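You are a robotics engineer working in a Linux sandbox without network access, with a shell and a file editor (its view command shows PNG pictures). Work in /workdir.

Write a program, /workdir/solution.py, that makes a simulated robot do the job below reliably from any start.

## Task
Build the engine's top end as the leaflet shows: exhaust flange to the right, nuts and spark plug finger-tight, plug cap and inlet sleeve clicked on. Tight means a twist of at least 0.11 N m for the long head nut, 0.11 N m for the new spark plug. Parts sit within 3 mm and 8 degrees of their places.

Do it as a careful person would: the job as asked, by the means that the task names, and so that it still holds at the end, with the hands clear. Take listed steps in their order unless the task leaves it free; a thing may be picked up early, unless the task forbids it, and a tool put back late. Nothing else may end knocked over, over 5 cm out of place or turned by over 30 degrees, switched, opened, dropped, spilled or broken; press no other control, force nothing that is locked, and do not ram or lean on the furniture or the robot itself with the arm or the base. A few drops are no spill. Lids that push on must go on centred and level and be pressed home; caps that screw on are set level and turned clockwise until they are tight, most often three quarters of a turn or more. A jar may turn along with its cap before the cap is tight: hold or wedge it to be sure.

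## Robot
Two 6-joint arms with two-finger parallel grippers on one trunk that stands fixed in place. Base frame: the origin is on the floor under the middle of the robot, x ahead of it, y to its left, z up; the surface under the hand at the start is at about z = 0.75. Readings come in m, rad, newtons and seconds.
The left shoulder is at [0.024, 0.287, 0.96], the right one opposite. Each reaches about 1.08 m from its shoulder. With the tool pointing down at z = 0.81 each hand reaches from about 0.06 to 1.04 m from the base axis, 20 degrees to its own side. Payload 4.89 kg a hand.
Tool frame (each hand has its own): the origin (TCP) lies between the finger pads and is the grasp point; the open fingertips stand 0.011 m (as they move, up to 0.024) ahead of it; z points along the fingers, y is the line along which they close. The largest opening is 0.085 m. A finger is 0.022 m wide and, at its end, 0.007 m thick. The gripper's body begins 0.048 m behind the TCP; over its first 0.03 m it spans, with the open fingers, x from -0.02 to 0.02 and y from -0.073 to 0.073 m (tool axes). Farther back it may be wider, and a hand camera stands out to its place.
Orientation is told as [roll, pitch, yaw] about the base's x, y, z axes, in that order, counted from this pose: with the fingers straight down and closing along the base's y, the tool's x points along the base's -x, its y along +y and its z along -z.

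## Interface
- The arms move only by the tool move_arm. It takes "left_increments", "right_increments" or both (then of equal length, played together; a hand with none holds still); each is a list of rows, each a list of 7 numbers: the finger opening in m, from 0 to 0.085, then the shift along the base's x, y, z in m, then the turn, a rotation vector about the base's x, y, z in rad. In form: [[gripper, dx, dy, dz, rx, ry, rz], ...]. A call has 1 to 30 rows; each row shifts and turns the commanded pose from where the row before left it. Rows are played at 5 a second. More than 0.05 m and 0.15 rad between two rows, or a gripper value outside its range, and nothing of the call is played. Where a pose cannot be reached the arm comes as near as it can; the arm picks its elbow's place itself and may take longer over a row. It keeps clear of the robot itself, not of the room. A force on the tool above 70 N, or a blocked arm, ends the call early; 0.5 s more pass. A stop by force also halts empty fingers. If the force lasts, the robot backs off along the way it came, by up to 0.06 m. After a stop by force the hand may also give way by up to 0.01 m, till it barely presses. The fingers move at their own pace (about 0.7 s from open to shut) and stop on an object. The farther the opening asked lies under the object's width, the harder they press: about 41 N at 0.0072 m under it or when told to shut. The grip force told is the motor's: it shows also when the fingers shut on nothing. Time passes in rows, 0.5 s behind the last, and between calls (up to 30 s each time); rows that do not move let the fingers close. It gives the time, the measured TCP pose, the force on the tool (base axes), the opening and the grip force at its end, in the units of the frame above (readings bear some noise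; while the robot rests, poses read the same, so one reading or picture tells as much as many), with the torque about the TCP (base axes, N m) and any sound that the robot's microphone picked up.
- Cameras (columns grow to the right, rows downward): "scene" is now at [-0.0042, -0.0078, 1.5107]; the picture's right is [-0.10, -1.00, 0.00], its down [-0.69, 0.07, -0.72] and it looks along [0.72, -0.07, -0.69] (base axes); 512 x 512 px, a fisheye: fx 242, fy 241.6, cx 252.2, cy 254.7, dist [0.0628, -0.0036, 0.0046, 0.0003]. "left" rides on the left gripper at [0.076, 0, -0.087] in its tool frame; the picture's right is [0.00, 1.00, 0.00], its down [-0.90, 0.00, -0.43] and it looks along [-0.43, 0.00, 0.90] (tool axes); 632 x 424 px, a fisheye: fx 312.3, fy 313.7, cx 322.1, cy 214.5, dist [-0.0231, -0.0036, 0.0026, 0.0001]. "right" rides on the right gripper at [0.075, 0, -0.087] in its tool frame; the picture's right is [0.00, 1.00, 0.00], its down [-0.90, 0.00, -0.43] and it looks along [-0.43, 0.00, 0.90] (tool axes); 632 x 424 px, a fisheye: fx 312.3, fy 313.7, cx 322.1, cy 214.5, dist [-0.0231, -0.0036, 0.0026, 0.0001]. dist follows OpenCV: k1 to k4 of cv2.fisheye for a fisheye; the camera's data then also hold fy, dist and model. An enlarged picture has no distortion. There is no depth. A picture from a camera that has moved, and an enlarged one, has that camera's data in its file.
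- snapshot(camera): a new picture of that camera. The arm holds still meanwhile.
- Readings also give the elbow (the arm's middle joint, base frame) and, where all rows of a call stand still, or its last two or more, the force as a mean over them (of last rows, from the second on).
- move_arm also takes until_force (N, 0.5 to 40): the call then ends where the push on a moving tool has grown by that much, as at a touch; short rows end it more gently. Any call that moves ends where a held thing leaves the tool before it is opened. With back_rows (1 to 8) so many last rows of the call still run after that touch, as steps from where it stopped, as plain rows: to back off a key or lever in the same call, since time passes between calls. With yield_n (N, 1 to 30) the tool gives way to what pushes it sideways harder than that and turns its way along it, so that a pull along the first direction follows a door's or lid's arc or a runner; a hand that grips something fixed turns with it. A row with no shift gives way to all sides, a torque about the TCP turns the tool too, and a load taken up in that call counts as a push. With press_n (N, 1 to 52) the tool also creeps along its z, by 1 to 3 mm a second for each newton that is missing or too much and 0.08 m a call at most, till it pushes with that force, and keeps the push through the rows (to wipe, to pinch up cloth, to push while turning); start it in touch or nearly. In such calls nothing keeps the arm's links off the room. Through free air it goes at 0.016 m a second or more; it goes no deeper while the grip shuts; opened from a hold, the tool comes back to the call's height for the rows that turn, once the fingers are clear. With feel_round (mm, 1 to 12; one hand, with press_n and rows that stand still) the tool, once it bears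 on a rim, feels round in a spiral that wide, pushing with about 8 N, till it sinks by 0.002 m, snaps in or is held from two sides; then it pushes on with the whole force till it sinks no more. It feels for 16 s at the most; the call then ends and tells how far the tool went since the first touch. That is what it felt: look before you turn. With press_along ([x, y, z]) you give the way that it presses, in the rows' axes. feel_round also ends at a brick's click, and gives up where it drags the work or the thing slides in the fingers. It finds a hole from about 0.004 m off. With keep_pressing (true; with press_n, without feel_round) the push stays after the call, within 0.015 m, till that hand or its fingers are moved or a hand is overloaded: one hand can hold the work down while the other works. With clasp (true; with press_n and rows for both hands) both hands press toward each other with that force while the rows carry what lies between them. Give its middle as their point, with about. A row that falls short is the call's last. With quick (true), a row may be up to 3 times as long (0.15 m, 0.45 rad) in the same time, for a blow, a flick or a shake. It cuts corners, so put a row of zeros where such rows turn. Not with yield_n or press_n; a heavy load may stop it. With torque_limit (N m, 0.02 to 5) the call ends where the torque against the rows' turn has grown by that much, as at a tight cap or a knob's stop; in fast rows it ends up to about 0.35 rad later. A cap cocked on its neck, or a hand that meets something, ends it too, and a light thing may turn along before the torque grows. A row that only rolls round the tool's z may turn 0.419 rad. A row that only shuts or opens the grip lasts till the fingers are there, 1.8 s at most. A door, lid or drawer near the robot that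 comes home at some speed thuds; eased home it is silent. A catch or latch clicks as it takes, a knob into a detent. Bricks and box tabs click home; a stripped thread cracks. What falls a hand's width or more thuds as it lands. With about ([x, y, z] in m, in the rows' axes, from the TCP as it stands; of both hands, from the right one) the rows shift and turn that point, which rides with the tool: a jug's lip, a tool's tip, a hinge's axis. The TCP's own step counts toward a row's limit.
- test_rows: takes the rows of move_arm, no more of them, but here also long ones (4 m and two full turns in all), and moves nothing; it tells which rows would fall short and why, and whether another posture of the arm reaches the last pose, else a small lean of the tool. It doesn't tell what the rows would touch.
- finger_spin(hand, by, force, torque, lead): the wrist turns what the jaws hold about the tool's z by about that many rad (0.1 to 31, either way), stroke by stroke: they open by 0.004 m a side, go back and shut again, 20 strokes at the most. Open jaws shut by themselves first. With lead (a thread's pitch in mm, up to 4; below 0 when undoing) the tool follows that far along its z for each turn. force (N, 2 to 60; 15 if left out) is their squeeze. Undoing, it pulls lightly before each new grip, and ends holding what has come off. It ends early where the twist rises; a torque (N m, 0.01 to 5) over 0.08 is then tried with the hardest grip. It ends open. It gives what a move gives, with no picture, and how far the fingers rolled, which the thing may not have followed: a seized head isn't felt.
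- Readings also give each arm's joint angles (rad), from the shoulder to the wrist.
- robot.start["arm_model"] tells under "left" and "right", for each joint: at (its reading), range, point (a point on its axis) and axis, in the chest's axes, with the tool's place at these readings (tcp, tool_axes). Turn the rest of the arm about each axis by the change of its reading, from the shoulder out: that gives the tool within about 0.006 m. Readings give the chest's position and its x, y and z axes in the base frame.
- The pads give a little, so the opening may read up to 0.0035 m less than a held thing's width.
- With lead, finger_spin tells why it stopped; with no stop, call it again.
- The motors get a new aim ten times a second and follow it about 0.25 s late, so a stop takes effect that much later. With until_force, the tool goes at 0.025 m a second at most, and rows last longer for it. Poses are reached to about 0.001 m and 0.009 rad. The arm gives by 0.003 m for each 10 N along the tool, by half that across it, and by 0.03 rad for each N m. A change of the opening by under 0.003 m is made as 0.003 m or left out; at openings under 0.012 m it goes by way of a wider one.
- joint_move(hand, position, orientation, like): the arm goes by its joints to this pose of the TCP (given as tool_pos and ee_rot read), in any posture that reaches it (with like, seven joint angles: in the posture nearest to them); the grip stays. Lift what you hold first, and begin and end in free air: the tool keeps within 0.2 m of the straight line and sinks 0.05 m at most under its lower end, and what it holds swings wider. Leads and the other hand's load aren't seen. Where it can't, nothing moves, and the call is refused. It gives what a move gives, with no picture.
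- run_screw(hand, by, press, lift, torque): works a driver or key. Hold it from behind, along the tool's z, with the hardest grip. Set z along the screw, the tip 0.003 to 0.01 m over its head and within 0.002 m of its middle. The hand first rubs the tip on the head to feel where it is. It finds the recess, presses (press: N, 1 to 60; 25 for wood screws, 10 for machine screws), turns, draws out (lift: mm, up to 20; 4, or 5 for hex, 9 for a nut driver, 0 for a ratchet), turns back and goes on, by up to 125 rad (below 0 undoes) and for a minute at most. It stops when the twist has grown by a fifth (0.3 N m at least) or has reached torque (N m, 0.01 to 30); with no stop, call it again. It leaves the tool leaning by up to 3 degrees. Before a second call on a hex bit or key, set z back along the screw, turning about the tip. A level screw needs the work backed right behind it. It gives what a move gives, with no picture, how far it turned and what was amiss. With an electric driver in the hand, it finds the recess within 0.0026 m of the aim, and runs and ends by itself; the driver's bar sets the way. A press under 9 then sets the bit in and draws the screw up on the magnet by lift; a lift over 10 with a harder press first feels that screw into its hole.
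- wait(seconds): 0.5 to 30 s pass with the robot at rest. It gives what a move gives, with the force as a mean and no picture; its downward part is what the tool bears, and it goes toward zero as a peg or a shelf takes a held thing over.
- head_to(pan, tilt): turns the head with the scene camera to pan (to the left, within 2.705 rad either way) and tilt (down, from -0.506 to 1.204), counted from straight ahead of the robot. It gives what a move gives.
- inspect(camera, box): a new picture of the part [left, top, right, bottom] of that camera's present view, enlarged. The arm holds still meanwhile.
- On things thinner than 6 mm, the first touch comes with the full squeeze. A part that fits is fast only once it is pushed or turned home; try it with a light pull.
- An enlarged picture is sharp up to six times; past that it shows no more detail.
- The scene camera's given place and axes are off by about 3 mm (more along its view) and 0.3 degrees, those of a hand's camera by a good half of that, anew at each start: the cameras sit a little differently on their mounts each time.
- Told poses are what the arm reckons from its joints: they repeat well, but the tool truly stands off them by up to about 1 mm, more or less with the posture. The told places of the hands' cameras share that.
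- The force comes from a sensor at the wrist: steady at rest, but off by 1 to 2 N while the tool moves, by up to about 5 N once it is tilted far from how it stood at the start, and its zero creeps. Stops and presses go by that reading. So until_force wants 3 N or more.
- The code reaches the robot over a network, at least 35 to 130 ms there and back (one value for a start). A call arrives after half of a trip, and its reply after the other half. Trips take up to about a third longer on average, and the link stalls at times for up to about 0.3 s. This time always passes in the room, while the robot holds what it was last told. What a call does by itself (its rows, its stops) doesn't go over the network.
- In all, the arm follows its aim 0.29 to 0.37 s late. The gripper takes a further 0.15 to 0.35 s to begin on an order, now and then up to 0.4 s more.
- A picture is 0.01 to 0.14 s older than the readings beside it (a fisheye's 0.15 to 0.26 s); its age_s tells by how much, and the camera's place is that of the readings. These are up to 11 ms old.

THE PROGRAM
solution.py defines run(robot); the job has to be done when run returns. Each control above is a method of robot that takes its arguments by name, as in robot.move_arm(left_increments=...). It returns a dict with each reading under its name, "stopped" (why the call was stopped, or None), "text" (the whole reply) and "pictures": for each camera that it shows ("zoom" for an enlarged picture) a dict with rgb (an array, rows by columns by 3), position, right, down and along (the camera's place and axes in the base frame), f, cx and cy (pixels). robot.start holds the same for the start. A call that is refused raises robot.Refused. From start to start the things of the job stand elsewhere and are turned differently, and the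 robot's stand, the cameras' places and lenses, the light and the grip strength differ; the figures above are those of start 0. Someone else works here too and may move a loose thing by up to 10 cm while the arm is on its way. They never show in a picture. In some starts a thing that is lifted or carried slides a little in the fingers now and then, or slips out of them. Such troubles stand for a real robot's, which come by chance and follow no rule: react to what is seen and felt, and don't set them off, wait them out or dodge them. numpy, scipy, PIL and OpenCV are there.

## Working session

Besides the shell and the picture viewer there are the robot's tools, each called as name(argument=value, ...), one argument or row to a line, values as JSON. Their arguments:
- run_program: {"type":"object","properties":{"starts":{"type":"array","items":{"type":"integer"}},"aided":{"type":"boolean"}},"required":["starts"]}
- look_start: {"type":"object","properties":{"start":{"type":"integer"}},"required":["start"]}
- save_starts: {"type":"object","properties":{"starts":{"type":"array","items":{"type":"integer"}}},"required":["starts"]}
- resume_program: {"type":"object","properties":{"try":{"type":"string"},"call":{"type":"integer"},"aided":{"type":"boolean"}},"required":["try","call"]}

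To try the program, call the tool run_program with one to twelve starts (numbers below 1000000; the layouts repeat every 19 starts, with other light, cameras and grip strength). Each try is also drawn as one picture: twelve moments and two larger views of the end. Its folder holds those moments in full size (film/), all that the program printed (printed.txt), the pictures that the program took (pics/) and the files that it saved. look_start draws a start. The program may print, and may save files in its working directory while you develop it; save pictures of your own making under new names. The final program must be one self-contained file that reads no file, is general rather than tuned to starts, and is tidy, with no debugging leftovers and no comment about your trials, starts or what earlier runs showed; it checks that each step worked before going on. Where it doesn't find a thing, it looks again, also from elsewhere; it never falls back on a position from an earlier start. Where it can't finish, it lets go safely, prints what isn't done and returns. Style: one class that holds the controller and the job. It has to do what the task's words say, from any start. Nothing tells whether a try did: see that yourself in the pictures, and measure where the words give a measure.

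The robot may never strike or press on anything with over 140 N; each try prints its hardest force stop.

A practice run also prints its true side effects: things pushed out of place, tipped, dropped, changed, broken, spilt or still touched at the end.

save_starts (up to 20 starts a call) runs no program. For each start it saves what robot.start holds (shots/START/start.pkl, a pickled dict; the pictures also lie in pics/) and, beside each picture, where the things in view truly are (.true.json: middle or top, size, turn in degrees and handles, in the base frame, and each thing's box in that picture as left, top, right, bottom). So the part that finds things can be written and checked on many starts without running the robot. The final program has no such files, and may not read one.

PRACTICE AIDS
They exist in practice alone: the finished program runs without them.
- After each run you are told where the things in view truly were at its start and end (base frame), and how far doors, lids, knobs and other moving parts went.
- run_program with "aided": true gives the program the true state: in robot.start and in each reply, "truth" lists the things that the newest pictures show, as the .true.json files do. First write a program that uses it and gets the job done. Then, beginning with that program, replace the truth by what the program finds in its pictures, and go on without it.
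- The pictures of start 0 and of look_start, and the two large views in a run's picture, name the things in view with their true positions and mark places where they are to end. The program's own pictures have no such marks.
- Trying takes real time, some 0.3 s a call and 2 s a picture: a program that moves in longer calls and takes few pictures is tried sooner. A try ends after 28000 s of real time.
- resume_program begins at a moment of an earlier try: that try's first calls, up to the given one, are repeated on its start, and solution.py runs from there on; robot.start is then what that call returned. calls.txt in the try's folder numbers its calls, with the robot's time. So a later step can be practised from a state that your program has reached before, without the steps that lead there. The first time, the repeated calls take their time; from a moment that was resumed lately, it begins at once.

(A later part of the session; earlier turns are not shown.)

```bash
cd /workdir; cat src/f_plan.py src/g_handle.py
```

```text
    # ------------------------------------------------------------ choosing hand and grip

    def station_cost(self, hand, tool, opening, rise, boxes):
        """How awkward it is to work at a tool pose and come to it from rise above; inf if it cannot be done."""
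        raised = shifted(tool, rise * UP)
        if self.room(hand, tool, boxes[:1], opening) < -MM or self.room(hand, raised, boxes, opening) < 2 * MM:
            return np.inf
        room = self.room(hand, tool, boxes[1:], opening)
        if room < -0.5 * MM:
            return np.inf
        spare = min(self.spare_reach(hand, tool), self.spare_reach(hand, raised))
        return (0.5 * np.exp(-room / (6 * MM)) + 0.6 * np.exp(-spare / 0.015)
                + 0.03 * abs(self.roll(hand, tool)) + 0.5 * max(abs(self.roll(hand, tool)) - 2.5, 0))

    def picks(self, part):
        """The ways to take hold of a part."""
        sort, boxes, found = part.kind, self.obstacles(but=part), []
        for hand, grip in itertools.product(HANDS, sort.grips if is_upright(part.pose) else sort.side_grips):
            rises = [(pose, self.headroom(pose @ grip.tool, grip.width)) for pose in likenesses(sort, part.pose)]
            grasps = [(pose, shifted(pose @ grip.tool, rise * UP), rise / sort.spare) for pose, rise in rises if rise < sort.spare]
            for play in (PICK_PLAY, PICK_PLAY / 2):
                costs = [(self.station_cost(hand, grasp, grip.width + play, 0.03, boxes) + 2 * shallow
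                          + 2 * max(angle_between(grasp[:3, 2], -UP) - 0.6, 0), pose, grasp) for pose, grasp, shallow in grasps]
                cost, start, grasp = min(costs, key=lambda pick: pick[0], default=(np.inf, None, None))
                if cost < np.inf and self.room(hand, grasp, boxes[1:], grip.width) > -0.5 * MM:
                    cost += grip.cost + 0.3 * (play < PICK_PLAY) + 0.3 * (self.arms[hand].base[1] * (start - self.engine)[1, 3] < 0)
                    cost += sum(0.3 * (move.grip is grip and move.hand == hand) + 0.3 * np.allclose(move.part.pose, part.pose, atol=0.05)
                                for move in self.mishaps)
                    found.append(SimpleNamespace(cost=cost, part=part, hand=hand, grip=grip, start=start, opening=grip.width + play))
                    break
        return found

    def moves(self, picks, goals, rise):
        """The ways to bring a part, taken in one of these ways, to one of the goal poses; the easiest first."""
        boxes, found = self.obstacles(but=picks[0].part) if picks else [], []
        for pick, goal in itertools.product(picks, goals):
            cost = self.station_cost(pick.hand, goal @ pick.grip.tool, pick.grip.width + RELEASE_PLAY, rise, boxes)
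            if cost < np.inf:
                found.append(SimpleNamespace(**{**vars(pick), "cost": pick.cost + cost}, goal=goal, fits=False))
        return sorted(found, key=lambda move: move.cost)

    def headroom(self, tool, width):
        """How much a grasp has to be raised to keep the fingertips off the bench and the boards on it."""
        tips = carry(inverse(self.engine) @ tool, [[x, side * (width / 2 + out), tip_reach(width)] for x in np.linspace(-0.011, 0.011, 5)
                                                   for side in (-1, 1) for out in (0, PICK_PLAY / 2 + 7 * MM)])
        low, high = np.array(BOARDS).transpose(1, 0, 2) * MM
        over = ((tips[:, None] > low - MM) & (tips[:, None] < high + MM))[..., :2].all(-1)
        return max(((over * high[:, 2]).max(1) + 0.3 * MM - tips[:, 2]).max(), 0)

    def fitting_move(self, part, seat):
        """The easiest way to take a part straight to its seat, or None. At full stretch a nut may lean a little."""
        picks = self.picks(part) if is_upright(part.pose) else []
        for lean in (0, 0.02, 0.04)[:1 + 2 * (seat.finish == "screw")]:
            place = shifted(self.engine @ seat.pose, seat.let_go * UP)
            goals = [frame(place[:3, 3], turn([0, -lean, 0]) @ pose[:3, :3]) for pose in likenesses(part.kind, place)]
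            for move in self.moves(picks, goals, seat.entry - seat.let_go + 6 * MM):
                move.fits = True
                return move
        return None

    def free_spots(self, part):
        """Places on the bench with room round them and well inside its edge, the handiest first."""
        spots = carry(self.engine, [(x, y, 0) for x in np.arange(-0.15, 0.13, 0.02) for y in np.arange(-0.46, 0.26, 0.02)])
        inside = (spots - self.engine[:3, 3])[:, 0] - BENCH[0][0] * MM - part.kind.high[0]
        room = box_distances(spots + 2 * MM * UP, self.obstacles(but=part)[1:]).min(1) - part.kind.high[0] * 1.3
        way = sum(np.linalg.norm(spots - pose[:3, 3], axis=1) for pose in (part.pose, self.engine))
        order = np.argsort(0.5 * way + 0.3 * inside - 5 * np.minimum(room, 0.045) - 4 * np.minimum(inside, 0.07))
        chosen = []
        for spot in spots[order][(room[order] > 0.012) & (inside[order] > 0.01)]:
            if all(np.linalg.norm(spot - other) > 0.05 for other in chosen):
                chosen.append(spot)
        return chosen[:14]

    def staging_move(self, part, seat, lay=True):
        """A way to set a part down so that it can be taken to its seat from there, or None."""
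        sort, picks, yaws = part.kind, self.picks(part), degrees(0, 360, 15)
        spots = self.free_spots(part) if picks else []
        for spot in spots:
            for move in self.moves(picks, [upright(spot, yaw) for yaw in yaws], 0.03)[:1 + 20 * (sort.period > 2)]:
                if self.fitting_move(SimpleNamespace(kind=sort, pose=move.goal, was=getattr(part, "was", part)), seat):
                    return move
        for spot in spots[:5] if lay and not is_upright(part.pose) else []:
            goals = [lying(spot + sort.lies_at * UP - heading(yaw) * sort.height / 2, yaw) for yaw in yaws[::2]]
            for move in self.moves(picks, goals, 0.03)[:3]:
                if self.staging_move(SimpleNamespace(kind=sort, pose=move.goal, was=part), seat, False):
                    return move
        return None

    def next_move(self, parts, seat):
        """The best next move with one of these parts on the way to a seat, or None."""
        direct = [move for move in (self.fitting_move(part, seat) for part in parts) if move]
        if direct:
            return min(direct, key=lambda move: move.cost)
        parts = sorted(parts, key=lambda part: min([pick.cost for pick in self.picks(part)], default=np.inf))
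        for lay, part in itertools.product((False, True), parts):
            move = self.staging_move(part, seat, lay)
            if move:
                return move
        return None

    def clearing_move(self, parts):
        """A move that takes away a close neighbour of one of these parts, or None."""
        gaps = [(box_distances(middle_of(part.kind, part.pose)[None], solids(other.kind, other.pose)).min() - part.kind.radius, other)
                for part in parts for other in self.loose if other.kind is not part.kind and other.kind.height > 5 * MM]
        for gap, other in sorted(gaps, key=lambda pair: pair[0])[:3]:
            move = gap < 0.035 and self.staging_move(other, seat_for(other.kind))
            if move:
                return move
        return None

    # ------------------------------------------------------------ picking up and setting down

    def look_at(self, hand, sort, pose):
        return self.look(hand, middle_of(sort, pose), max(1.25 * sort.radius, 0.025))

    def measure(self, sort, pose, views, slack):
        """Where a part rests, from close pictures, and how well that suits them."""
        if is_lying(pose):
            sway = 0.07 * (sort is PLUG)
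            return fit_part(sort, pose, views, [0.4 * MM, slack, slack, 0.04, sway, sway], pose[:3, :3])
        twist = 0.04 * bool(sort.period)
        level = fit_part(sort, pose, views, [slack, slack, 0.5 * MM, 0, 0, twist])
        if sort.height < 5 * MM and (level[1] < GOOD_FIT or pose[2, 2] < 0.99):
            tilted = fit_part(sort, level[0], views, [slack, slack, 2.5 * MM, 0.1, 0.1, twist])
            if tilted[1] > level[1] + 0.15 * (pose[2, 2] >= 0.99):
                return tilted
        return level

    def revisit(self, hand, part, side=None):
        """Look again at a part and its neighbours. Gives the part as it is now, or None if it is not there."""
        sort, middle = part.kind, middle_of(part.kind, part.pose)
        self.arms[hand].opening = WIDE_OPEN
        view = self.look_from_above(hand, middle, 0.16, 0.27 + sort.height / 2, 0.15, side)
        if view is None:
            return part
        self.take_stock(view, middle, 0.12, [sort], 0.75)
        again = [other for other in self.parts_of(sort) if np.linalg.norm(middle_of(sort, other.pose) - middle) < 0.012]
        part = again[0] if again else part
        part.views = [self.look_at(hand, sort, part.pose)]
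        fits = [self.measure(sort, way, part.views, 1.2 * MM) for way in mistakable(sort, part.pose)]
        pose, quality = max(fits, key=lambda fit: fit[1])
        self.loose = [other for other in self.loose if other is not part]
        if quality < (GOOD_FIT + 0.1 if not again else SEATED_FIT if part.score < 1 else 0):
            return None
        self.loose.append(part)
        if quality >= FAIR_FIT:
            part.pose = pose
        if sort is BARREL:
            part.pose, margin = flange_side(part.pose, part.views[0])
            if margin < 0.2:
                raise Setback("the exhaust flange cannot be made out")
        return part

    def pick(self, move):
        hand, grip, sort, pose = move.hand, move.grip, move.part.kind, move.start
        arm = self.arms[hand]
        self.take_over(hand)
        arm.opening = move.opening
        self.travel(hand, self.hover_over(pose @ grip.tool, sort, pose))
        view = self.look_at(hand, sort, pose)
        if sort is PLUG:
            pose, _ = self.measure(sort, pose, [*move.part.views, view], 1.5 * MM)
        pose, quality = self.measure(sort, pose, [view], 1.2 * MM)
        if quality < FAIR_FIT:
            raise Setback(f"the {sort.name} is not as it was seen")
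        grasp = shifted(pose @ grip.tool, self.headroom(pose @ grip.tool, grip.width) * UP)
        flat = sort.height < 5 * MM and lowest_tip(grasp) > pose[2, 3] - MM
        self.glide(hand, self.hover_over(grasp, sort, pose, 3 * MM), pace=0.015)
        touched = self.feel(hand, (grasp - arm.aim)[:3, 3] - 4 * MM * flat * UP, 6, (1.5 if flat else 4) * MM)
        if touched and (self.tool(hand) - grasp)[2, 3] > 2 * MM:
            raise Setback(f"a finger came down on something beside the {sort.name}")
        if touched and not flat:
            self.glide(hand, shifted(arm.aim, 0.9 * MM * UP))
        else:
            self.play(hand, [arm.aim] * 2)
        self.take_hold(hand, sort, pose, grip)
        self.loose = [part for part in self.loose if part is not move.part]
        self.glide(hand, shifted(arm.aim, 0.028 * UP), pace=0.012)
        self.check_grip(hand)

    def take_hold(self, hand, sort, pose, grip):
        self.arms[hand].span = grip.width
        self.set_jaws(hand, grip.width - sort.squeeze)
        if not (self.is_squeezing(hand) and -8 * MM < self.gap(hand) - grip.width < 4 * MM):
            raise Setback(f"the fingers did not close on the {sort.name}")
        self.arms[hand].held = SimpleNamespace(kind=sort, home=pose, width=self.gap(hand), grip=inverse(self.tool(hand)) @ pose)

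    def hover_over(self, grasp, sort, pose, margin=0.012):
        """The grasp pose, raised until the fingertips clear the part's top by a margin."""
        top = max(middle[2] + abs(axes[2]) @ half for middle, axes, half, _ in solids(sort, pose))
        return shifted(grasp, (top + margin - lowest_tip(grasp)) * UP)

    def is_holding(self, hand):
        arm = self.arms[hand]
        return arm.held is not None and self.is_squeezing(hand) and self.gap(hand) > arm.held.width - 2.6 * MM

    def check_grip(self, hand):
        """Measure how the held part sits in the fingers, allowing for more slip only if less does not explain it.

        A sleeve that is squashed out of round cannot be measured.
        """
        held = self.arms[hand].held
        if not self.is_holding(hand):
            raise Setback(f"the {held.kind.name} has left the fingers")
        if held.kind is SLEEVE and self.gap(hand) < self.arms[hand].span - 2 * MM:
            return
        view = self.look_at(hand, held.kind, self.tool(hand) @ held.grip)
        spread = np.array([0.6, 0.7, 0.6, 30, 30, 10] if is_large(held.kind) else [0.6, 0.4, 0.6, 4, 20, 4]) * MM
        fits = []
        for looser in (1, 3, 8):
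            slip = np.power(looser, [1, 0.5, 1, 0.5, 1, 1]) * spread
            pose, quality = fit_part(held.kind, view.tool @ held.grip, [view], slip, view.tool[:3, :3])
            fits.append((quality - 0.06 * len(fits), pose))
            if quality > GOOD_FIT:
                break
        quality, pose = max(fits, key=lambda fit: fit[0])
        if quality < FAIR_FIT:
            raise Setback(f"the {held.kind.name} cannot be made out in the fingers")
        held.grip = inverse(view.tool) @ pose

    def holding_at(self, hand, pose, rise=0.0):
        """The tool pose that holds the part rise above a pose."""
        return shifted(pose, rise * UP) @ inverse(self.arms[hand].held.grip)

    def height_over(self, hand, pose):
        """How high the held part is above a pose."""
        return (self.tool(hand) @ self.arms[hand].held.grip - pose)[2, 3]

    def release(self, hand, play=RELEASE_PLAY):
        arm = self.arms[hand]
        self.set_jaws(hand, max(self.gap(hand), arm.span - 2 * MM) + play)
        arm.held, arm.span = None, 0.0

    def withdraw(self, hand, also=()):
        """Raise the hand until it is clear of all that stands on the bench, and of the boxes given."""
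        arm, boxes = self.arms[hand], [b for b in [*self.obstacles(), *also] if b[2][2] < 0.5]
        load = None if arm.held is None else load_balls(arm.held)
        for rise in np.arange(0, 0.16, 0.004):
            pose = self.pulled_in(hand, shifted(arm.aim, rise * UP), 0.003)
            if self.room(hand, pose, boxes, load=load) > 9 * MM:
                break
        self.glide(hand, pose, pace=0.015)

    def set_down(self, hand, pose, blind=False):
        """Set the held part down in a pose and let go. Blind, it is not looked at and felt down from higher up."""
        arm = self.arms[hand]
        sort, margin = arm.held.kind, 0.022 if blind else 5 * MM
        self.travel(hand, self.holding_at(hand, pose, 0.028))
        if not blind:
            self.check_grip(hand)
        self.glide(hand, self.holding_at(hand, pose, margin), pace=0.012)
        if self.feel(hand, -(margin + 8 * MM) * UP, 3, 1 * MM):
            self.glide(hand, shifted(arm.aim, 0.8 * MM * UP))
        elif not blind:
            raise Setback(f"the {sort.name} met no support")
        self.release(hand)
        self.loose.append(sighting(sort, pose, pose[:3, 3] + UP))
        self.glide(hand, self.hover_over(arm.aim, sort, pose), pace=0.015)

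    def choose(self, seat):
        """The next move towards a seat. While there is none, look again, each time with more effort."""
        sort = seat.kind
        for effort in range(5):
            move = self.next_move(self.parts_of(sort), seat) or (effort > 1 and self.clearing_move(self.parts_of(sort)))
            if move:
                return move
            for part in self.parts_of(sort):
                self.revisit(self.hands_for(part.pose[:3, 3])[0], part, np.pi + effort)
            if effort < 4:
                self.survey([sort], self.last_seen, effort)
        raise Unfinished(f"no {sort.name} can be {'taken' if self.parts_of(sort) else 'found'}")

    def fetch(self, seat):
        """Find a part for a seat, stand it up or shift it as needed, and take it. Gives the last move."""
        for _ in range(10):
            move = self.choose(seat)
            self.last_seen = move.part.pose[:3, 3]
            self.mishaps.append(move)
            part = self.revisit(move.hand, move.part, yaw_of(move.start @ move.grip.tool))
            self.mishaps.pop()
            move = part and (self.next_move([part], seat) if part.kind is seat.kind else self.staging_move(part, seat_for(part.kind)))
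            if move is None:
                continue
            self.mishaps.append(move)
            self.pick(move)
            if move.fits:
                return move
            self.set_down(move.hand, move.goal)
            self.mishaps.pop()
        raise Setback(f"the {seat.kind.name} has not come to stand ready")
```

```bash
cd /workdir; cat src/h_fit.py; cat dev/full.py dev/harness.py dev/xbase.py dev/t.py
```

```text
    # ------------------------------------------------------------ fitting

    def built_up(self, but=None):
        """The fitted parts that are tall enough to hide something, as boxes."""
        return [b for part in self.fitted if part.kind is not but and part.kind.height > 0.01 for b in solids(part.kind, part.pose)]

    def engine_in(self, view, hand, guide, screens=()):
        """The engine's frame, shifted to where a picture shows the guide: the engine or a part on it."""
        engine = self.arms[hand].engine
        start = engine if guide is ENGINE else engine @ inverse(self.engine) @ next(part.pose for part in self.fitted if part.kind is guide)
        pose, quality = fit_part(guide, start, [view], [0.7 * MM, 0.7 * MM, 0.2 * MM, 0, 0, 0.001 if guide is ENGINE else 0.02],
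                                 screens=[*screens, *self.built_up(but=guide)])
        return shifted(engine, (pose - start)[:3, 3] * [1, 1, 0]) if quality >= FAIR_FIT else engine

    def line_up(self, hand, seat, goal):
        """Hold the part just over the way into its seat. Gives the seat as this hand finds it."""
        arm, sort = self.arms[hand], seat.kind
        hover = self.pulled_in(hand, self.holding_at(hand, arm.engine @ goal, seat.entry + HOVER), 0.004)
        asides = [shifted(hover, 0.01 * UP + way * heading(yaw_of(hover) + side))
                  for way, side in ((-0.07, 0), (-0.085, 0.9), (-0.085, -0.9), (-0.1, 1.6), (-0.1, -1.6)) if is_large(sort)]
        asides = [pose for pose in asides if self.room(hand, pose, self.obstacles(), load=load_balls(arm.held)) > 0.012]
        self.travel(hand, asides[0] if asides else hover)
        view = self.look(hand, carry(arm.engine @ goal, [0, 0, seat.entry]), 0.06 if is_large(sort) else 0.045)
        pose = self.engine_in(view, hand, seat.guide, solids(sort, view.tool @ arm.held.grip)) @ goal
        if asides:
            self.travel(hand, hover)
        self.check_grip(hand)
        ready = self.holding_at(hand, pose, seat.entry + 2.5 * MM)
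        if -1 < self.room(hand, ready, self.obstacles()) < -1.5 * MM or angle_between(ready[:3, 2], hover[:3, 2]) > 0.35:
            raise Setback(f"the {sort.name} sits askew in the fingers")
        self.settle(hand, ready)
        return pose

    def lower(self, hand, seat, pose):
        """Take the held part down into its seat, feeling round wherever it catches. Tells whether it went."""
        arm, height, slack = self.arms[hand], seat.free, (3 if is_large(seat.kind) else 1.5) * MM
        for _ in range(4):
            before = self.height_over(hand, pose)
            self.feel(hand, (height - before - seat.beyond) * UP, 5, 3 * MM if before - height > 0.012 else 1.5 * MM)
            if self.height_over(hand, pose) < height + slack:
                return True
            self.play(hand, [arm.aim] * 3, press_n=8, feel_round=3, press_along=[0, 0, -1])
            if self.height_over(hand, pose) < height + slack:
                return True
            if self.height_over(hand, pose) > before - 4 * MM:
                return False
        return False

    def insert(self, hand, seat, goal):
        """Bring the held part into its seat as far as it goes freely. Gives the seat as this hand finds it."""
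        height = seat.free
        for _ in range(3):
            pose = self.line_up(hand, seat, goal)
            if self.lower(hand, seat, pose):
                if seat.let_go and self.height_over(hand, pose) < height - 1.5 * MM:
                    self.feel(hand, (height - self.height_over(hand, pose)) * UP, 4)
                self.check_grip(hand)
                if self.height_over(hand, pose) < height + 3 * MM:
                    return pose
            self.glide(hand, shifted(self.arms[hand].aim, (seat.entry + 6 * MM - self.height_over(hand, pose)) * UP), pace=0.012)
            self.check_grip(hand)
        raise Setback(f"the {seat.kind.name} does not go in")

    def screw_down(self, hand, seat, pose, grip):
        """Spin the part in the fingers until it is finger-tight. Tells whether it is."""
        arm, sort = self.arms[hand], seat.kind
        for _ in range(7):
            self.reading = self.robot.finger_spin(hand=hand, by=31, lead=THREAD_PITCH, torque=FINGER_TIGHT)
            arm.aim, arm.opening, arm.held = self.tool(hand), self.gap(hand), None
            if self.reading["stopped"]:
                twists = re.findall(r"([0-9.]+) N m", self.reading["stopped"])
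                return "rose to the torque" in self.reading["stopped"] or any(float(twist) >= TIGHT_ENOUGH for twist in twists)
            expected = upright((arm.aim @ inverse(grip.tool))[:3, 3], yaw_of(arm.aim @ inverse(grip.tool)))
            seen, quality = fit_part(sort, expected, [self.look_at(hand, sort, expected)], [0.5 * MM, 0.5 * MM, 2.5 * MM, 0, 0, 0.3])
            sunk = min((expected - seen)[2, 3], (expected - pose)[2, 3])
            if quality >= FAIR_FIT and sunk > MM:
                self.glide(hand, shifted(arm.aim, -sunk * UP))
        return False

    def finish(self, hand, seat, pose, grip):
        """Screw the part down if its step asks for that, let go and draw back. Tells whether it is fast."""
        self.delivered = True
        if seat.finish == "screw":
            fast = self.screw_down(hand, seat, pose, grip)
        else:
            fast = seat.finish == "set"
            self.release(hand, 0.02 if seat.kind is FOOT_GASKET else RELEASE_PLAY)
        self.withdraw(hand, solids(seat.kind, shifted(pose, (seat.entry if seat.finish != "set" else 0) * UP)))
        return fast

    def fit_in_seat(self, hand, seat, view):
        """The pose, in the engine's frame, of a part in or over its seat that suits a picture best, and how well."""
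        sort = seat.kind
        engine = self.engine_in(view, hand, seat.guide, solids(sort, self.engine @ seat.pose))
        screens = [] if sort.height > 0.02 or seat.pose[2, 3] > 0.1 else solids(ENGINE, engine)[6:]
        play = 1.2 * MM if is_large(sort) else 0.6 * MM
        fits = []
        for rise in [0, *np.arange(4 * MM, seat.entry + 4 * MM, 6 * MM)]:
            spread = [play, play, 2.2 * MM if rise else 0.7 * MM, 0.02, 0.02, 0.3 * (seat.finish == "screw") + 0.01]
            pose, quality = fit_part(sort, shifted(engine @ seat.pose, rise * UP), [view], spread, screens=screens)
            if sort is BARREL:
                turned, margin = flange_side(pose, view)
                pose = turned if margin > 0.15 else pose
            if sort.hue:
                quality *= min(hue_share(sort, pose, engine, view) / 0.8, 1)
            fits.append((inverse(engine) @ pose, quality - 0.05 * (rise > 0) - 0.15 * (rise > max(seat.let_go, 0.014))))
            if quality > GOOD_FIT + 0.1:
                break
        return max(fits, key=lambda fit: fit[1])

    def find_in_seat(self, hand, seat):
        """Look at a seat, from further sides if in doubt. Gives the pose of the part in or over it, or None."""
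        sort, place, fits = seat.kind, seat.pose[:3, 3], []
        outward = np.arctan2(place[1], place[0]) if place[:2].any() else np.pi
        self.arms[hand].opening = WIDE_OPEN
        for side in (0, 0.8, -0.8):
            self.fitted.append(SimpleNamespace(kind=sort, pose=shifted(self.engine @ seat.pose, 0.012 * UP)))
            try:
                view = self.look_from_above(hand, carry(self.engine @ seat.pose, [0, 0, sort.height]), 0.075, 0.21, 0.45, outward + side)
            finally:
                self.fitted.pop()
            fits += [] if view is None else [self.fit_in_seat(hand, seat, view)]
            if fits and fits[-1][1] > GOOD_FIT:
                break
        pose, quality = max(fits, key=lambda fit: fit[1], default=(None, 0))
        return pose if quality > SEATED_FIT else None

    def touch(self, seat, place, rise, near):
        """Bring the fingertips down on a part that is at most rise above a place. Gives the hand that did."""
        boxes = self.obstacles()
        ways = [(self.station_cost(hand, pose @ poke.tool, poke.width, rise, boxes) + poke.cost
                 + 30 * np.linalg.norm((pose @ poke.tool - near)[:2, 3]), hand, poke, pose @ poke.tool)
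                for hand in HANDS for pose in likenesses(seat.kind, self.engine @ place) for poke in seat.kind.pokes]
        cost, hand, poke, tool = min(ways, key=lambda way: way[0])
        if cost == np.inf:
            raise Setback(f"the {seat.kind.name} cannot be pressed down")
        self.take_over(hand)
        self.arms[hand].opening = poke.width
        self.travel(hand, shifted(self.arms[hand].engine @ inverse(self.engine) @ tool, (rise + 0.012) * UP))
        self.feel(hand, -(rise + 0.017) * UP, 4, 2.5 * MM)
        return hand

    def press_down(self, seat, near):
        """Press one side of a gasket that hangs on the studs down. Gives the place pressed."""
        hand = self.touch(seat, seat.pose, seat.let_go, near)
        pressed = self.tool(hand)
        self.withdraw(hand)
        return pressed

    def click_on(self, seat, found):
        """Press a part harder and harder until it is heard to snap home. Tells whether it was."""
        hand = self.touch(seat, seat.pose, (found - seat.pose)[2, 3] + 3 * MM, self.engine @ seat.pose)
        arm = self.arms[hand]
        for force in (15, 28, 40, 52):
            self.play(hand, [arm.aim] * 5, press_n=force, press_along=[0, 0, -1])
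            if self.snapped:
                break
        self.play(hand, [arm.aim] * 3, press_n=1, press_along=[0, 0, -1])
        self.withdraw(hand, solids(seat.kind, self.engine @ found))
        return self.snapped

    def rework(self, seat, found):
        """Take hold again of a part that is not home yet and finish it. Tells whether it is then fast."""
        part = sighting(seat.kind, self.engine @ found, None)
        move = self.fitting_move(part, seat)
        if move is None:
            raise Setback(f"the {seat.kind.name} cannot be taken hold of again")
        hand, arm = move.hand, self.arms[move.hand]
        pose = arm.engine @ inverse(self.engine) @ move.start
        self.take_over(hand)
        arm.opening = move.opening
        self.travel(hand, self.hover_over(pose @ move.grip.tool, seat.kind, pose))
        if self.feel(hand, (pose @ move.grip.tool - arm.aim)[:3, 3], 6, 4 * MM):
            raise Setback(f"a finger came down on something beside the {seat.kind.name}")
        self.take_hold(hand, seat.kind, pose, move.grip)
        home = shifted(pose, (seat.pose - found)[2, 3] * UP)
        if seat.finish == "set":
            self.lower(hand, seat, home)
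        return self.finish(hand, seat, home, move.grip)

    # ------------------------------------------------------------ the job

    def recover(self, seat):
        """After a setback: put back what is still held, get both hands empty and clear, and look for what has fallen."""
        fallen = []
        for hand in HANDS:
            arm = self.arms[hand]
            if self.is_parked(hand):
                continue
            self.play(hand, [arm.aim] * 2)
            if arm.held is not None and not self.is_holding(hand):
                self.last_seen = (self.tool(hand) @ arm.held.grip)[:3, 3]
                self.delivered |= np.linalg.norm((self.last_seen - (self.engine @ seat.pose)[:3, 3])[:2]) < 5 * MM
                fallen.append(arm.held.kind)
            if self.is_holding(hand) and not self.delivered:
                try:
                    self.withdraw(hand)
                    self.set_down(hand, arm.held.home, blind=True)
                    continue
                except Setback as trouble:
                    print(f"While putting it back: {trouble}.")
                    if self.is_holding(hand):
                        self.feel(hand, (self.engine - arm.aim)[2, 3] * UP, 4, 4 * MM)
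            self.release(hand)
            self.withdraw(hand)
        if fallen and not self.delivered:
            self.survey(fallen, self.last_seen, 1)

    def install(self, seat):
        """Carry out one step of the leaflet and see that it worked."""
        self.mishaps, self.delivered = [], False
        hand, fast, side, presses, upset = HANDS[0], False, self.engine, 0, False
        for _ in range(ATTEMPTS):
            try:
                if upset:
                    self.recover(seat)
                    upset = False
                if not self.delivered:
                    move = self.fetch(seat)
                    hand, side = move.hand, move.goal @ move.grip.tool
                    fast, presses, self.snapped = False, 0, False
                    goal = shifted(inverse(self.engine) @ move.goal, -seat.let_go * UP)
                    fast = self.finish(hand, seat, self.insert(hand, seat, goal), move.grip)
                found = self.find_in_seat(hand, seat)
                if found is not None and is_home(seat, found) and (fast or seat.finish == "set" or presses > 1):
                    self.fitted.append(SimpleNamespace(kind=seat.kind, pose=self.engine @ upright(seat.pose[:3, 3], yaw_of(found))))
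                    return
                if seat.kind is FOOT_GASKET:
                    side = self.engine @ upright((0, 0, 0), np.pi / 2) @ inverse(self.engine) @ self.press_down(seat, side)
                elif found is not None and seat.finish == "click":
                    fast, presses = self.click_on(seat, found), presses + 1
                elif found is not None:
                    fast = self.rework(seat, found)
                else:
                    self.delivered, self.last_seen = False, self.engine[:3, 3]
                    raise Setback(f"the {seat.kind.name} is not in its place")
            except (Setback, self.robot.Refused) as trouble:
                print(f"Trying again: {trouble}.")
                upset = True
        raise Unfinished(f"the {seat.kind.name} could not be fitted")

    def prepare(self):
        self.find_station()
        for hand in HANDS:
            if not any(self.calibrate(hand) > GOOD_FIT for _ in range(3)):
                raise Unfinished(f"the {hand} camera cannot make out the engine")
            self.move_map(self.arms[hand].engine)
        self.last_seen = carry(self.engine, [-0.08, -0.46, 0])
        for effort in range(2):
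            self.survey(KINDS, self.last_seen, effort)

    def stand_down(self):
        """End with both hands empty and clear of the work."""
        for attempt in range(3):
            try:
                if attempt or any(arm.held is not None for arm in self.arms.values()):
                    self.recover(LEAFLET[min(len(self.fitted), len(LEAFLET) - 1)])
                for hand in HANDS:
                    self.park(hand)
                return
            except (Setback, self.robot.Refused) as trouble:
                print(f"While drawing back: {trouble}.")

    def build(self):
        try:
            self.prepare()
            for seat in LEAFLET:
                self.install(seat)
        except (Setback, Unfinished, self.robot.Refused) as trouble:
            print(f"Stopped: {trouble}.")
        if self.engine is not None:
            self.stand_down()
        left = [seat.kind.name for seat in LEAFLET[len(self.fitted):]]
        print("Not done: " + ", ".join(left) + "." if left else "The top end is built.")


def run(robot):
    TopEndBuilder(robot).build()
def run(robot):
    X(robot).build()


# ======================================================================= DEV
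import pickle, time, sys, os
np.set_printoptions(precision=4,suppress=True,linewidth=170)
exec(open('/workdir/dev/show.py').read())
def why(b,hand,pose,opening=None,boxes=None):
    a=b.arms[hand]; B=boxes or b.obstacles(); L=b.arm_balls(hand,pose)
    if L is None: return f'unreachable spare {b.spare_reach(hand,pose):.3f} roll {b.roll(hand,pose):.2f}'
    hb=hand_balls(a.opening if opening is None else opening); n=len(hb)
    if a.held: hb=np.vstack([hb,load_balls(a.held)])
    balls=np.vstack([L,np.column_stack([carry(pose,hb[:,:3]),hb[:,3]])]); D=box_distances(balls[:,:3],B)-balls[:,3:]; i,j=np.unravel_index(D.argmin(),D.shape)
    return f'room {D.min()*1000:.1f} ball {"arm%d"%i if i<len(L) else ("hand" if i-len(L)<n else "load",np.round(hb[i-len(L)]*1000))} box {j} at {np.round((B[j][0]-b.engine[:3,3])*1000)} half {np.round(B[j][2]*1000)}'
sys.path.insert(0,'/workdir')
import traceback
_fit_part=fit_part
LOG=SimpleNamespace(n=0,tag='')
def fit_part(sort,pose,views,spread,axes=np.eye(3),screens=()):
    p,q=_fit_part(sort,pose,views,spread,axes,screens); v=views[-1]; LOG.n+=1
    name=f"{LOG.n:03d}_{sort.name.split()[-1]}_{sys._getframe(1).f_code.co_name}"
    if sys._getframe(1).f_code.co_name!='fit_in_seat' or q>.25: print(f"    fit {name} q {q:.2f} d {np.round(axes.T@(middle_of(sort,p)-middle_of(sort,pose))*1000,1)} t {np.round(np.degrees(axes.T@turn_between(pose[:3,:3],p[:3,:3])),1)}")
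    if sys._getframe(1).f_code.co_name=='fit_in_seat' and q<.25: return p,q
    if not hasattr(v,'name'): v.name=name; dumpview(v,name)
    pickle.dump(dict(view=v.name,views=[getattr(w,'name',None) for w in views],kind=sort.name,start=pose,end=p,spread=spread,axes=axes,screens=list(screens),q=q),open(name+'.fit','wb'))
    return p,q
class Spy:
    def __init__(s,robot): s._r=robot; s.start=robot.start; s.Refused=robot.Refused; s.n=0
    def __getattr__(s,name):
        f=getattr(s._r,name)
        def g(**k):
            s.n+=1; r=f(**k)
            if name=='finger_spin': s.owner.reading=r; s.owner.say(k['hand'],'spin')
            return r
        return g
BY={k.name:k for k in KINDS}
class X(TopEndBuilder):
    def __init__(s,robot,state=None):
        robot=Spy(robot); robot.owner=s
        if not state: return super().__init__(robot)
        st=pickle.load(open(state,'rb')); robot.n=st.pop('calls'); s.__dict__.update(st); s.robot=robot; s.reading=robot.start; s.mishaps=[]
        for p in s.loose+s.fitted+[a.held for a in s.arms.values() if a.held]: p.kind=BY[p.kind]
        for p in s.loose: p.pattern=None if p.pattern is None else PART_LOOKS[p.pattern]
    def save(s,name):
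        st={k:v for k,v in s.__dict__.items() if k not in('robot','reading','mishaps')}; st['calls']=s.robot.n
        cp=lambda p:SimpleNamespace(**{**vars(p),'kind':p.kind.name})
        st['loose']=[cp(p) for p in s.loose]; st['fitted']=[cp(p) for p in s.fitted]
        for p in st['loose']: p.views=[]; p.pattern=None if p.pattern is None else [q is p.pattern for q in PART_LOOKS].index(True)
        st['arms']={h:SimpleNamespace(**{**vars(a),'held':a.held and cp(a.held)}) for h,a in s.arms.items()}
        pickle.dump(st,open(name+'.state','wb')); print('STATE',name,'call',s.robot.n,'clock',s.reading['clock'])
    def mm(s,p): return np.round((np.asarray(p)-s.engine[:3,3])*1000,1)
    def say(s,hand,what):
        r=s.reading; t=s.tool(hand); a=s.arms[hand]
        txt=' | '.join(l.split(';')[0] for l in r.get('text','').split('\n') if not l.startswith(('left','right','clock','chest','head'))).replace('the force on the tool changed by as much as was asked','FORCE')
        part=f" part {s.mm((t@a.held.grip)[:3,3])}" if a.held else ''
        print(f"{r['clock']:6.1f} #{s.robot.n} {hand[0]} {what}: tcp {s.mm(t[:3,3])}{part} F {np.round(s.force(hand),1)} gap {s.gap(hand)*1000:.1f}/{r[hand+'_finger_force']} {txt}")
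    def play(s,hand,poses,**o):
        r=super().play(hand,poses,**o)
        if o or r or 'sound' in s.reading['text']: s.say(hand,' '.join(f'{k}={v}' for k,v in o.items() if k!='press_along'))
        return r
    def set_jaws(s,hand,o): super().set_jaws(hand,o); s.say(hand,f'jaws {o*1000:.1f}')
    def settle(s,hand,g): super().settle(hand,g); s.say(hand,f'settled {np.round((s.tool(hand)-g)[:3,3]*1000,1)}')
    def shot(s,hand,point,radius,name):
        v=s.look(hand,np.array(point),radius); LOG.n+=1; dumpview(v,f'{LOG.n:03d}_{name}'); return v
    def travel(s,hand,goal):
        try: super().travel(hand,goal)
        except Setback as e:
            if 'no clear' in str(e): print('TRAVEL FAIL',why(s,hand,s.arms[hand].aim),'->',why(s,hand,goal))
            raise
    def take_stock(s,view,centre,reach,sought=(),lenience=1.0):
        old=list(s.loose); super().take_stock(view,centre,reach,sought,lenience); LOG.n+=1
        dumpview(view,f'{LOG.n:03d}_stock',aim=centre,engine=s.engine,sheet=s.sheet)
        mid=lambda p:middle_of(p.kind,p.pose)
        d=lambda p:f"{p.kind.name.split()[-1]}{'L'*is_lying(p.pose)}{s.mm(mid(p))[:2].round().astype(int).tolist()}{p.score:.1f}"
        new=lambda A,B:[d(p) for p in A if not any(q.kind is p.kind and np.linalg.norm(mid(p)-mid(q))<.006 for q in B)]
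        print(f"    stock {LOG.n:03d} at {s.mm(centre)[:2].round()} +",*new(s.loose,old),'-',*new(old,s.loose))
    def pick(s,m):
        print(f"  pick {m.part.kind.name} {m.hand} at {s.mm(middle_of(m.part.kind,m.start))} lean {np.degrees(angle_between((m.start@m.grip.tool)[:3,2],-UP)):.0f} w {m.grip.width*1000:.0f}/{m.opening*1000:.0f} cost {m.cost:.1f} ->",'seat' if m.fits else (s.mm(m.goal[:3,3]),'L'*is_lying(m.goal)))
        super().pick(m)
    def find_in_seat(s,hand,seat):
        f=super().find_in_seat(hand,seat)
        print('  SEAT',seat.kind.name,None if f is None else (np.round((f-seat.pose)[:3,3]*1000,1),round(np.degrees(angle_between(f[:3,2],UP)),1))); return f
    def install(s,seat):
        s.save(f'n{len(s.fitted)}'); print('=====',len(s.fitted),seat.kind.name); super().install(seat)
    def calibrate(s,hand):
        q=super().calibrate(hand); print('cal',hand,round(q,2),s.arms[hand].engine[:3,3]); return q
import sys,pickle,glob,json,os,time
sys.path.insert(0,'/workdir/dev'); sys.path.insert(0,'/workdir')
from mont import mont
exec(compile(''.join(open(f).read() for f in sorted(glob.glob('/workdir/src/*.py'))),'/tmp/core_t.py','exec'))
open('/tmp/core_t.py','w').write(''.join(open(f).read() for f in sorted(glob.glob('/workdir/src/*.py'))))
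np.set_printoptions(precision=4,suppress=True,linewidth=170)
exec(open('/workdir/dev/show.py').read())
```

```bash
cd /workdir; ls runs/035_start30 | head -150 | tr '\n' ' '; echo; cat dev/show.py; cat dev/ov.py; cat dev/p4.py; grep -n "" runs/035_start30/printed.txt | sed -n '/===== 5/,$p' | head -60 | cut -c1-220
```

```text
001_stock.png 001_stock.vw 002_stock.png 002_stock.vw 003_stock.png 003_stock.vw 004_stock.png 004_stock.vw 005_stock.png 005_stock.vw 006_stock.png 006_stock.vw 007_stock.png 007_stock.vw 008_stock.png 008_stock.vw 009_stock.png 009_stock.vw 010_stock.png 010_stock.vw 011_dowel_measure.fit 011_dowel_measure.png 011_dowel_measure.vw 012_dowel_measure.fit 012_dowel_measure.png 012_dowel_measure.vw 013_dowel_check_grip.fit 013_dowel_check_grip.png 013_dowel_check_grip.vw 014_engine_engine_in.fit 014_engine_engine_in.png 014_engine_engine_in.vw 015_dowel_check_grip.fit 015_dowel_check_grip.png 015_dowel_check_grip.vw 016_dowel_check_grip.fit 016_dowel_check_grip.png 016_dowel_check_grip.vw 017_dowel_check_grip.fit 018_dowel_check_grip.fit 019_engine_engine_in.fit 019_engine_engine_in.png 019_engine_engine_in.vw 020_dowel_fit_in_seat.fit 021_dowel_fit_in_seat.fit 022_dowel_fit_in_seat.fit 026_dowel_fit_in_seat.fit 031_dowel_fit_in_seat.fit 032_dowel_fit_in_seat.fit 033_dowel_fit_in_seat.fit 034_dowel_fit_in_seat.fit 039_stock.png 039_stock.vw 040_dowel_measure.fit 040_dowel_measure.png 040_dowel_measure.vw 041_dowel_measure.fit 041_dowel_measure.png 041_dowel_measure.vw 042_dowel_check_grip.fit 042_dowel_check_grip.png 042_dowel_check_grip.vw 043_engine_engine_in.fit 043_engine_engine_in.png 043_engine_engine_in.vw 044_dowel_check_grip.fit 044_dowel_check_grip.png 044_dowel_check_grip.vw 045_dowel_check_grip.fit 045_dowel_check_grip.png 045_dowel_check_grip.vw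 046_dowel_check_grip.fit 047_dowel_check_grip.fit 048_engine_engine_in.fit 048_engine_engine_in.png 048_engine_engine_in.vw 049_dowel_fit_in_seat.fit 050_dowel_fit_in_seat.fit 060_dowel_fit_in_seat.fit 061_dowel_fit_in_seat.fit 062_dowel_fit_in_seat.fit 063_dowel_fit_in_seat.fit 068_engine_engine_in.fit 068_engine_engine_in.png 068_engine_engine_in.vw 069_dowel_fit_in_seat.fit 070_stock.png 070_stock.vw 071_gasket_measure.fit 071_gasket_measure.png 071_gasket_measure.vw 072_gasket_measure.fit 072_gasket_measure.png 072_gasket_measure.vw 073_gasket_check_grip.fit 073_gasket_check_grip.png 073_gasket_check_grip.vw 074_engine_engine_in.fit 074_engine_engine_in.png 074_engine_engine_in.vw 075_gasket_check_grip.fit 075_gasket_check_grip.png 075_gasket_check_grip.vw 076_gasket_check_grip.fit 076_gasket_check_grip.png 076_gasket_check_grip.vw 077_engine_engine_in.fit 077_engine_engine_in.png 077_engine_engine_in.vw 078_gasket_fit_in_seat.fit 079_stock.png 079_stock.vw 080_barrel_measure.fit 080_barrel_measure.png 080_barrel_measure.vw 081_flange_flange_side.fit 082_flange_flange_side.fit 083_flange_flange_side.fit 084_flange_flange_side.fit 085_barrel_measure.fit 085_barrel_measure.png 085_barrel_measure.vw 086_stock.png 086_stock.vw 087_barrel_measure.fit 087_barrel_measure.png 087_barrel_measure.vw 088_stock.png 088_stock.vw 089_barrel_measure.fit 089_barrel_measure.png 089_barrel_measure.vw 090_flange_flange_side.fit 091_flange_flange_side.fit 092_flange_flange_side.fit 093_flange_flange_side.fit 094_barrel_measure.fit 094_barrel_measure.png 094_barrel_measure.vw 095_barrel_check_grip.fit 095_barrel_check_grip.png 095_barrel_check_grip.vw 096_engine_engine_in.fit 096_engine_engine_in.png 096_engine_engine_in.vw 097_barrel_check_grip.fit 097_barrel_check_grip.png 097_barrel_check_grip.vw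 098_barrel_check_grip.fit 098_barrel_check_grip.png 
def mkview(pic):
    return make_view(pic)
def lv(f): return mkview(pickle.load(open(f+'.pkl','rb')))
def moved(v,d):
    return SimpleNamespace(**{**vars(v),'pose':v.pose@frame(d[:3],turn(d[3:6]))})
def dumpview(v,name,**extra):
    d={k:x for k,x in vars(v).items() if k not in('image','features')}; d.update(extra)
    cv2.imwrite(name+'.png',(np.clip(v.image,0,1)*255+0.5).astype(np.uint8)[:,:,::-1]); pickle.dump(d,open(name+'.vw','wb'))
def loadview(name):
    name=name[:-3] if name.endswith('.vw') else name
    v=SimpleNamespace(**pickle.load(open(name+'.vw','rb'))); v.image=cv2.imread(name+'.png')[:,:,::-1].astype(np.float32)/255; v.fingers=[(*b,0.0)[:4] for b in v.fingers]; return v
def draw(v,edges,s=1,col=(0,255,0),im=None):
    if im is None:
        im=(np.clip(v.image,0,1)*255).astype(np.uint8)[:,:,::-1].copy()
        if s!=1: im=cv2.resize(im,None,fx=s,fy=s,interpolation=cv2.INTER_CUBIC)
    for p in project(v,edges[:,:3]):
        if np.all(abs(p)<5000): cv2.circle(im,tuple(np.round(((p+0.5)*s-0.5)*16).astype(int)),16,col,-1,cv2.LINE_AA,4)
    return im
def drawpart(v,sort,pose,**k): return draw(v,placed(pose,seen_edges(sort,pose,v)),**k)
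def ortho(v,pose,half,step,grid=None):
    im=np.nan_to_num(sample(v,project(v,plan_grid(pose,half,step))))[::-1,::-1,::-1]
    im=(np.clip(im,0,1)*255).astype(np.uint8).copy(); n=im.shape[0]
    if grid:
        for k in range(-int(half/grid),int(half/grid)+1):
            p=int(round((n-1)/2-k*grid/step))
            o=im.copy(); cv2.line(o,(p,0),(p,n),(0,255,255),1); cv2.line(o,(0,p),(n,p),(0,255,255),1); im=cv2.addWeighted(o,0.25,im,0.75,0)
            cv2.putText(im,f'{k*grid*1000:.0f}',(p+1,n-4),0,0.35,(0,255,255),1); cv2.putText(im,f'{k*grid*1000:.0f}',(1,p-2),0,0.35,(0,255,255),1)
    return im
def truth_pose(t,K):
    c=np.array(t['centre']); yaw=np.radians(t['yaw'])
    if t['tilt']>45:
        p=lying(c,yaw+LYING_YAW); return shifted(p,-p[:3,2]*K.height/2)
    p=upright(c-UP*K.height/2,yaw)
    if K is BARREL: p=p@frame([-.007,0,0])
    if K is NUT or K is PLUG: p=p@upright([0,0,0],np.pi/2)
    return p
LYING_YAW=-np.pi/2
def colours(view, points): return sample(view, project(view, points)[None])[0]
# ov.py RUNDIR cols size n1 n2 ... : overlays of fits / plain views
from t import *
by={k.name:k for k in KINDS+[ENGINE]}
d='/workdir/runs/'+sys.argv[1]; ims=[]
for n in sys.argv[4:]:
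    f=glob.glob(f'{d}/{int(n):03d}_*.fit')
    if f:
        F=pickle.load(open(f[0],'rb')); v=loadview(d+'/'+F['view']); K=by[F['kind']]; im=draw(v,placed(F['end'],seen_edges(K,F['end'],v,F['screens']))); t=os.path.basename(f[0])[:-4]+f" {F['q']:.2f}"
    else:
        f=glob.glob(f'{d}/{int(n):03d}_*.png'); im=cv2.imread(f[0]); t=os.path.basename(f[0])[:-4]
    cv2.putText(im,t,(4,22),0,.75,(0,255,255),2); ims.append(im)
mont(ims,int(sys.argv[2]),int(sys.argv[3]))
# planner check from a saved state: p4.py RUN N
from p1 import *
def load(run,n):
    st=pickle.load(open(f'/workdir/runs/{run}/n{n}.state','rb')); s=int(run.split('start')[1])%19
    b=TopEndBuilder(Mock(s)); b.sheet=st['sheet']; b.move_map(st['engine'])
    b.loose=[SimpleNamespace(kind=byname[p.kind],pose=p.pose) for p in st['loose']]
    b.fitted=[SimpleNamespace(kind=byname[p.kind],pose=p.pose) for p in st['fitted']]
    return b
if __name__=='__main__':
    b=load(sys.argv[1],int(sys.argv[2])); seat=LEAFLET[int(sys.argv[2])]
    for part in b.parts_of(seat.kind):
        print(np.round((part.pose[:3,3]-b.engine[:3,3])*1000),part.pose[:3,2])
        sort=part.kind
        for g in (sort.grips if is_upright(part.pose) else sort.side_grips):
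            t=part.pose@g.tool; h=b.headroom(t,g.width); t=shifted(t,h*UP)
            print(round(g.width*1000),round(g.cost,2),round(h*1000,1),why(b,'right',t,g.width+.0045,b.obstacles(but=part)[1:]),round(b.room('right',t,b.obstacles()[:1],g.width)*1000,1))
        print(len(b.picks(part))); t0=time.time(); m=b.next_move([part],seat); print(m and desc(b,m),time.time()-t0)
145:===== 5 cylinder head
146:    stock 114 at [ 82. 202.] + -
147:    fit 115_head_measure q 0.80 d [-0.5 -2.6  0.9] t [-0.  -0.   1.5]
148:    fit 116_head_measure q 0.61 d [-0.5 -2.6  0.8] t [-0.  -0.   1.5]
149:  pick cylinder head left at [ 81.6 199.4  15.9] lean 7 w 32/41 cost 0.5 -> seat
150:    fit 117_head_measure q 0.74 d [ 0.   0.1 -0. ] t [-0. -0. -0.]
151: 417.8 #187 l until_force=6: tcp [ 49.2 204.2  42.6] F [ 0.  -0.1 -0.5] gap 41.3/0.0 
152: 420.5 #189 l jaws 20.4: tcp [ 49.1 204.2  42.7] F [-1.  -0.4 -0.5] gap 32.4/41.6 
153:    fit 118_head_check_grip q 0.73 d [ 0.3 -0.5  0. ] t [-0.   0.  -0.1]
154: 425.5 #192 l : tcp [ 22.4  77.4 221. ] part [ 55.1  76.6 179.3] F [-0.5  0.2 -0.8] gap 20.3/0.2 heard: thud | stopped in row 12 (left hand): the held thing left the tool
155:Trying again: the left arm stopped in row 12 (left hand): the held thing left the tool; the commanded pose is now the measured one.
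156: 428.2 #194 l jaws 35.4: tcp [ 22.4  77.2 221. ] part [ 55.   76.4 179.2] F [ 0.4  0.3 -0.6] gap 35.1/0.1 
157:    stock 119 at [55. 76.] + head[67, 122]1.8 -
158:    stock 120 at [ 67. 122.] + -
159:    fit 121_head_measure q 0.20 d [-0.5 -0.7  0. ] t [-0.  -0.   0.9]
160:    fit 122_head_measure q 0.12 d [-0.   0.1  0. ] t [-0.  -0.   1.4]
161:  pick cylinder head left at [ 67.  122.4  15. ] lean 0 w 32/41 cost 0.5 -> seat
162:    fit 123_head_measure q 0.19 d [-0.7  0.5 -0.1] t [-0.   0.   3.9]
163:Trying again: the cylinder head is not as it was seen.
164: 458.1 #206 l jaws 46.7: tcp [ 44.7 141.4  66. ] F [-0.1 -0.1 -0.6] gap 46.8/0.2 
165:    stock 124 at [ 67. 122.] + -
166:    fit 125_head_measure q 0.22 d [-0.8 -0.6  0. ] t [ 0.  -0.   1.1]
167:    fit 126_head_measure q 0.12 d [-0.2  0.4  0. ] t [-0.  -0.   1.4]
168:  pick cylinder head left at [ 67.  122.4  15. ] lean 14 w 32/41 cost 0.9 -> seat
169:    fit 127_head_measure q 0.17 d [-0.4  0.5 -0.2] t [-0.  -0.   1.9]
170:Trying again: the cylinder head is not as it was seen.
171: 469.4 #214 l jaws 46.3: tcp [ 40.1 145.   67.5] F [ 0.2  0.5 -1.1] gap 46.0/0.0 
172:    stock 128 at [ 67. 122.] + -
173:    fit 129_head_measure q 0.27 d [ 0.2 -1.3 -0.1] t [-0.   0.  -1.1]
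174:    fit 130_head_measure q 0.23 d [-0.5 -0.9  0.1] t [ 0.   0.  -0.4]
175:  pick cylinder head right at [ 65.  120.4  15. ] lean 0 w 32/41 cost 1.3 -> seat
176:    fit 131_head_measure q 0.18 d [-0.3  0.6 -0.1] t [-0.   0.   3.7]
177:Trying again: the cylinder head is not as it was seen.
178: 488.1 #223 r jaws 47.1: tcp [ 42.  138.4  65.5] F [0.4 0.4 0.6] gap 46.8/0.0 
179:    stock 132 at [ 65. 120.] + -
180:    fit 133_head_measure q 0.27 d [-1.5 -1.3  0. ] t [ 0.  -0.  -3.1]
181:    fit 134_head_measure q 0.19 d [-1.4 -1.4 -0. ] t [-0. -0. -3.]
182:  pick cylinder head right at [ 65.  124.4  15. ] lean 0 w 32/41 cost 1.6 -> seat
183:    fit 135_head_measure q 0.21 d [ 0.1 -3.   0. ] t [-0.  -0.   0.2]
184:Trying again: the cylinder head is not as it was seen.
185: 506.9 #232 r jaws 46.3: tcp [ 41.6 141.7  65.4] F [0.3 0.  0.9] gap 46.4/0.1 
186:    stock 136 at [ 65. 124.] + -
187:    fit 137_head_measure q 0.15 d [-1.1 -0.8 -0. ] t [ 0.  -0.   0.8]
188:    fit 138_head_measure q 0.11 d [ 3.  -0.7  0. ] t [0.  0.  1.6]
189:  pick cylinder head left at [ 65.  124.4  15. ] lean 7 w 32/41 cost 2.0 -> seat
190:    fit 139_head_measure q 0.13 d [-0.6  0.2 -0.1] t [0.  0.  0.6]
191:Trying again: the cylinder head is not as it was seen.
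192: 528.9 #242 l jaws 46.3: tcp [ 39.7 145.7  66.5] F [ 0.   0.1 -0.8] gap 46.4/0.1 
193:    stock 140 at [ 65. 124.] + -
194:    fit 141_head_measure q 0.22 d [ 0.1 -3.6  0.1] t [-0.  -0.  -2.9]
195:    fit 142_head_measure q 0.20 d [-0.5 -4.8  0.1] t [-0.  -0.  -0.4]
196:  pick cylinder head right at [ 65.  124.4  15. ] lean 7 w 32/41 cost 2.3 -> seat
197:    fit 143_head_measure q 0.16 d [0.2 0.2 0. ] t [ 0.   0.  -0.8]
198:Trying again: the cylinder head is not as it was seen.
199: 548.1 #251 r jaws 46.7: tcp [ 40.1 145.5  66.9] F [0.2 0.6 1.1] gap 46.8/0.1 
200:    stock 144 at [ 65. 124.] + -
201:    fit 145_head_measure q 0.30 d [-1.5 -5.   0.2] t [ 0.  -0.   0.2]
202:    fit 146_head_measure q 0.08 d [-0.2 -1.8  0.1] t [-0.   0.  -0.7]
203:  pick cylinder head left at [ 65.  124.4  15. ] lean 7 w 31/40 cost 2.6 -> seat
204:    fit 147_head_measure q 0.19 d [-1.9 -1.9  0.4] t [-0.  -0.  -0.7]
```

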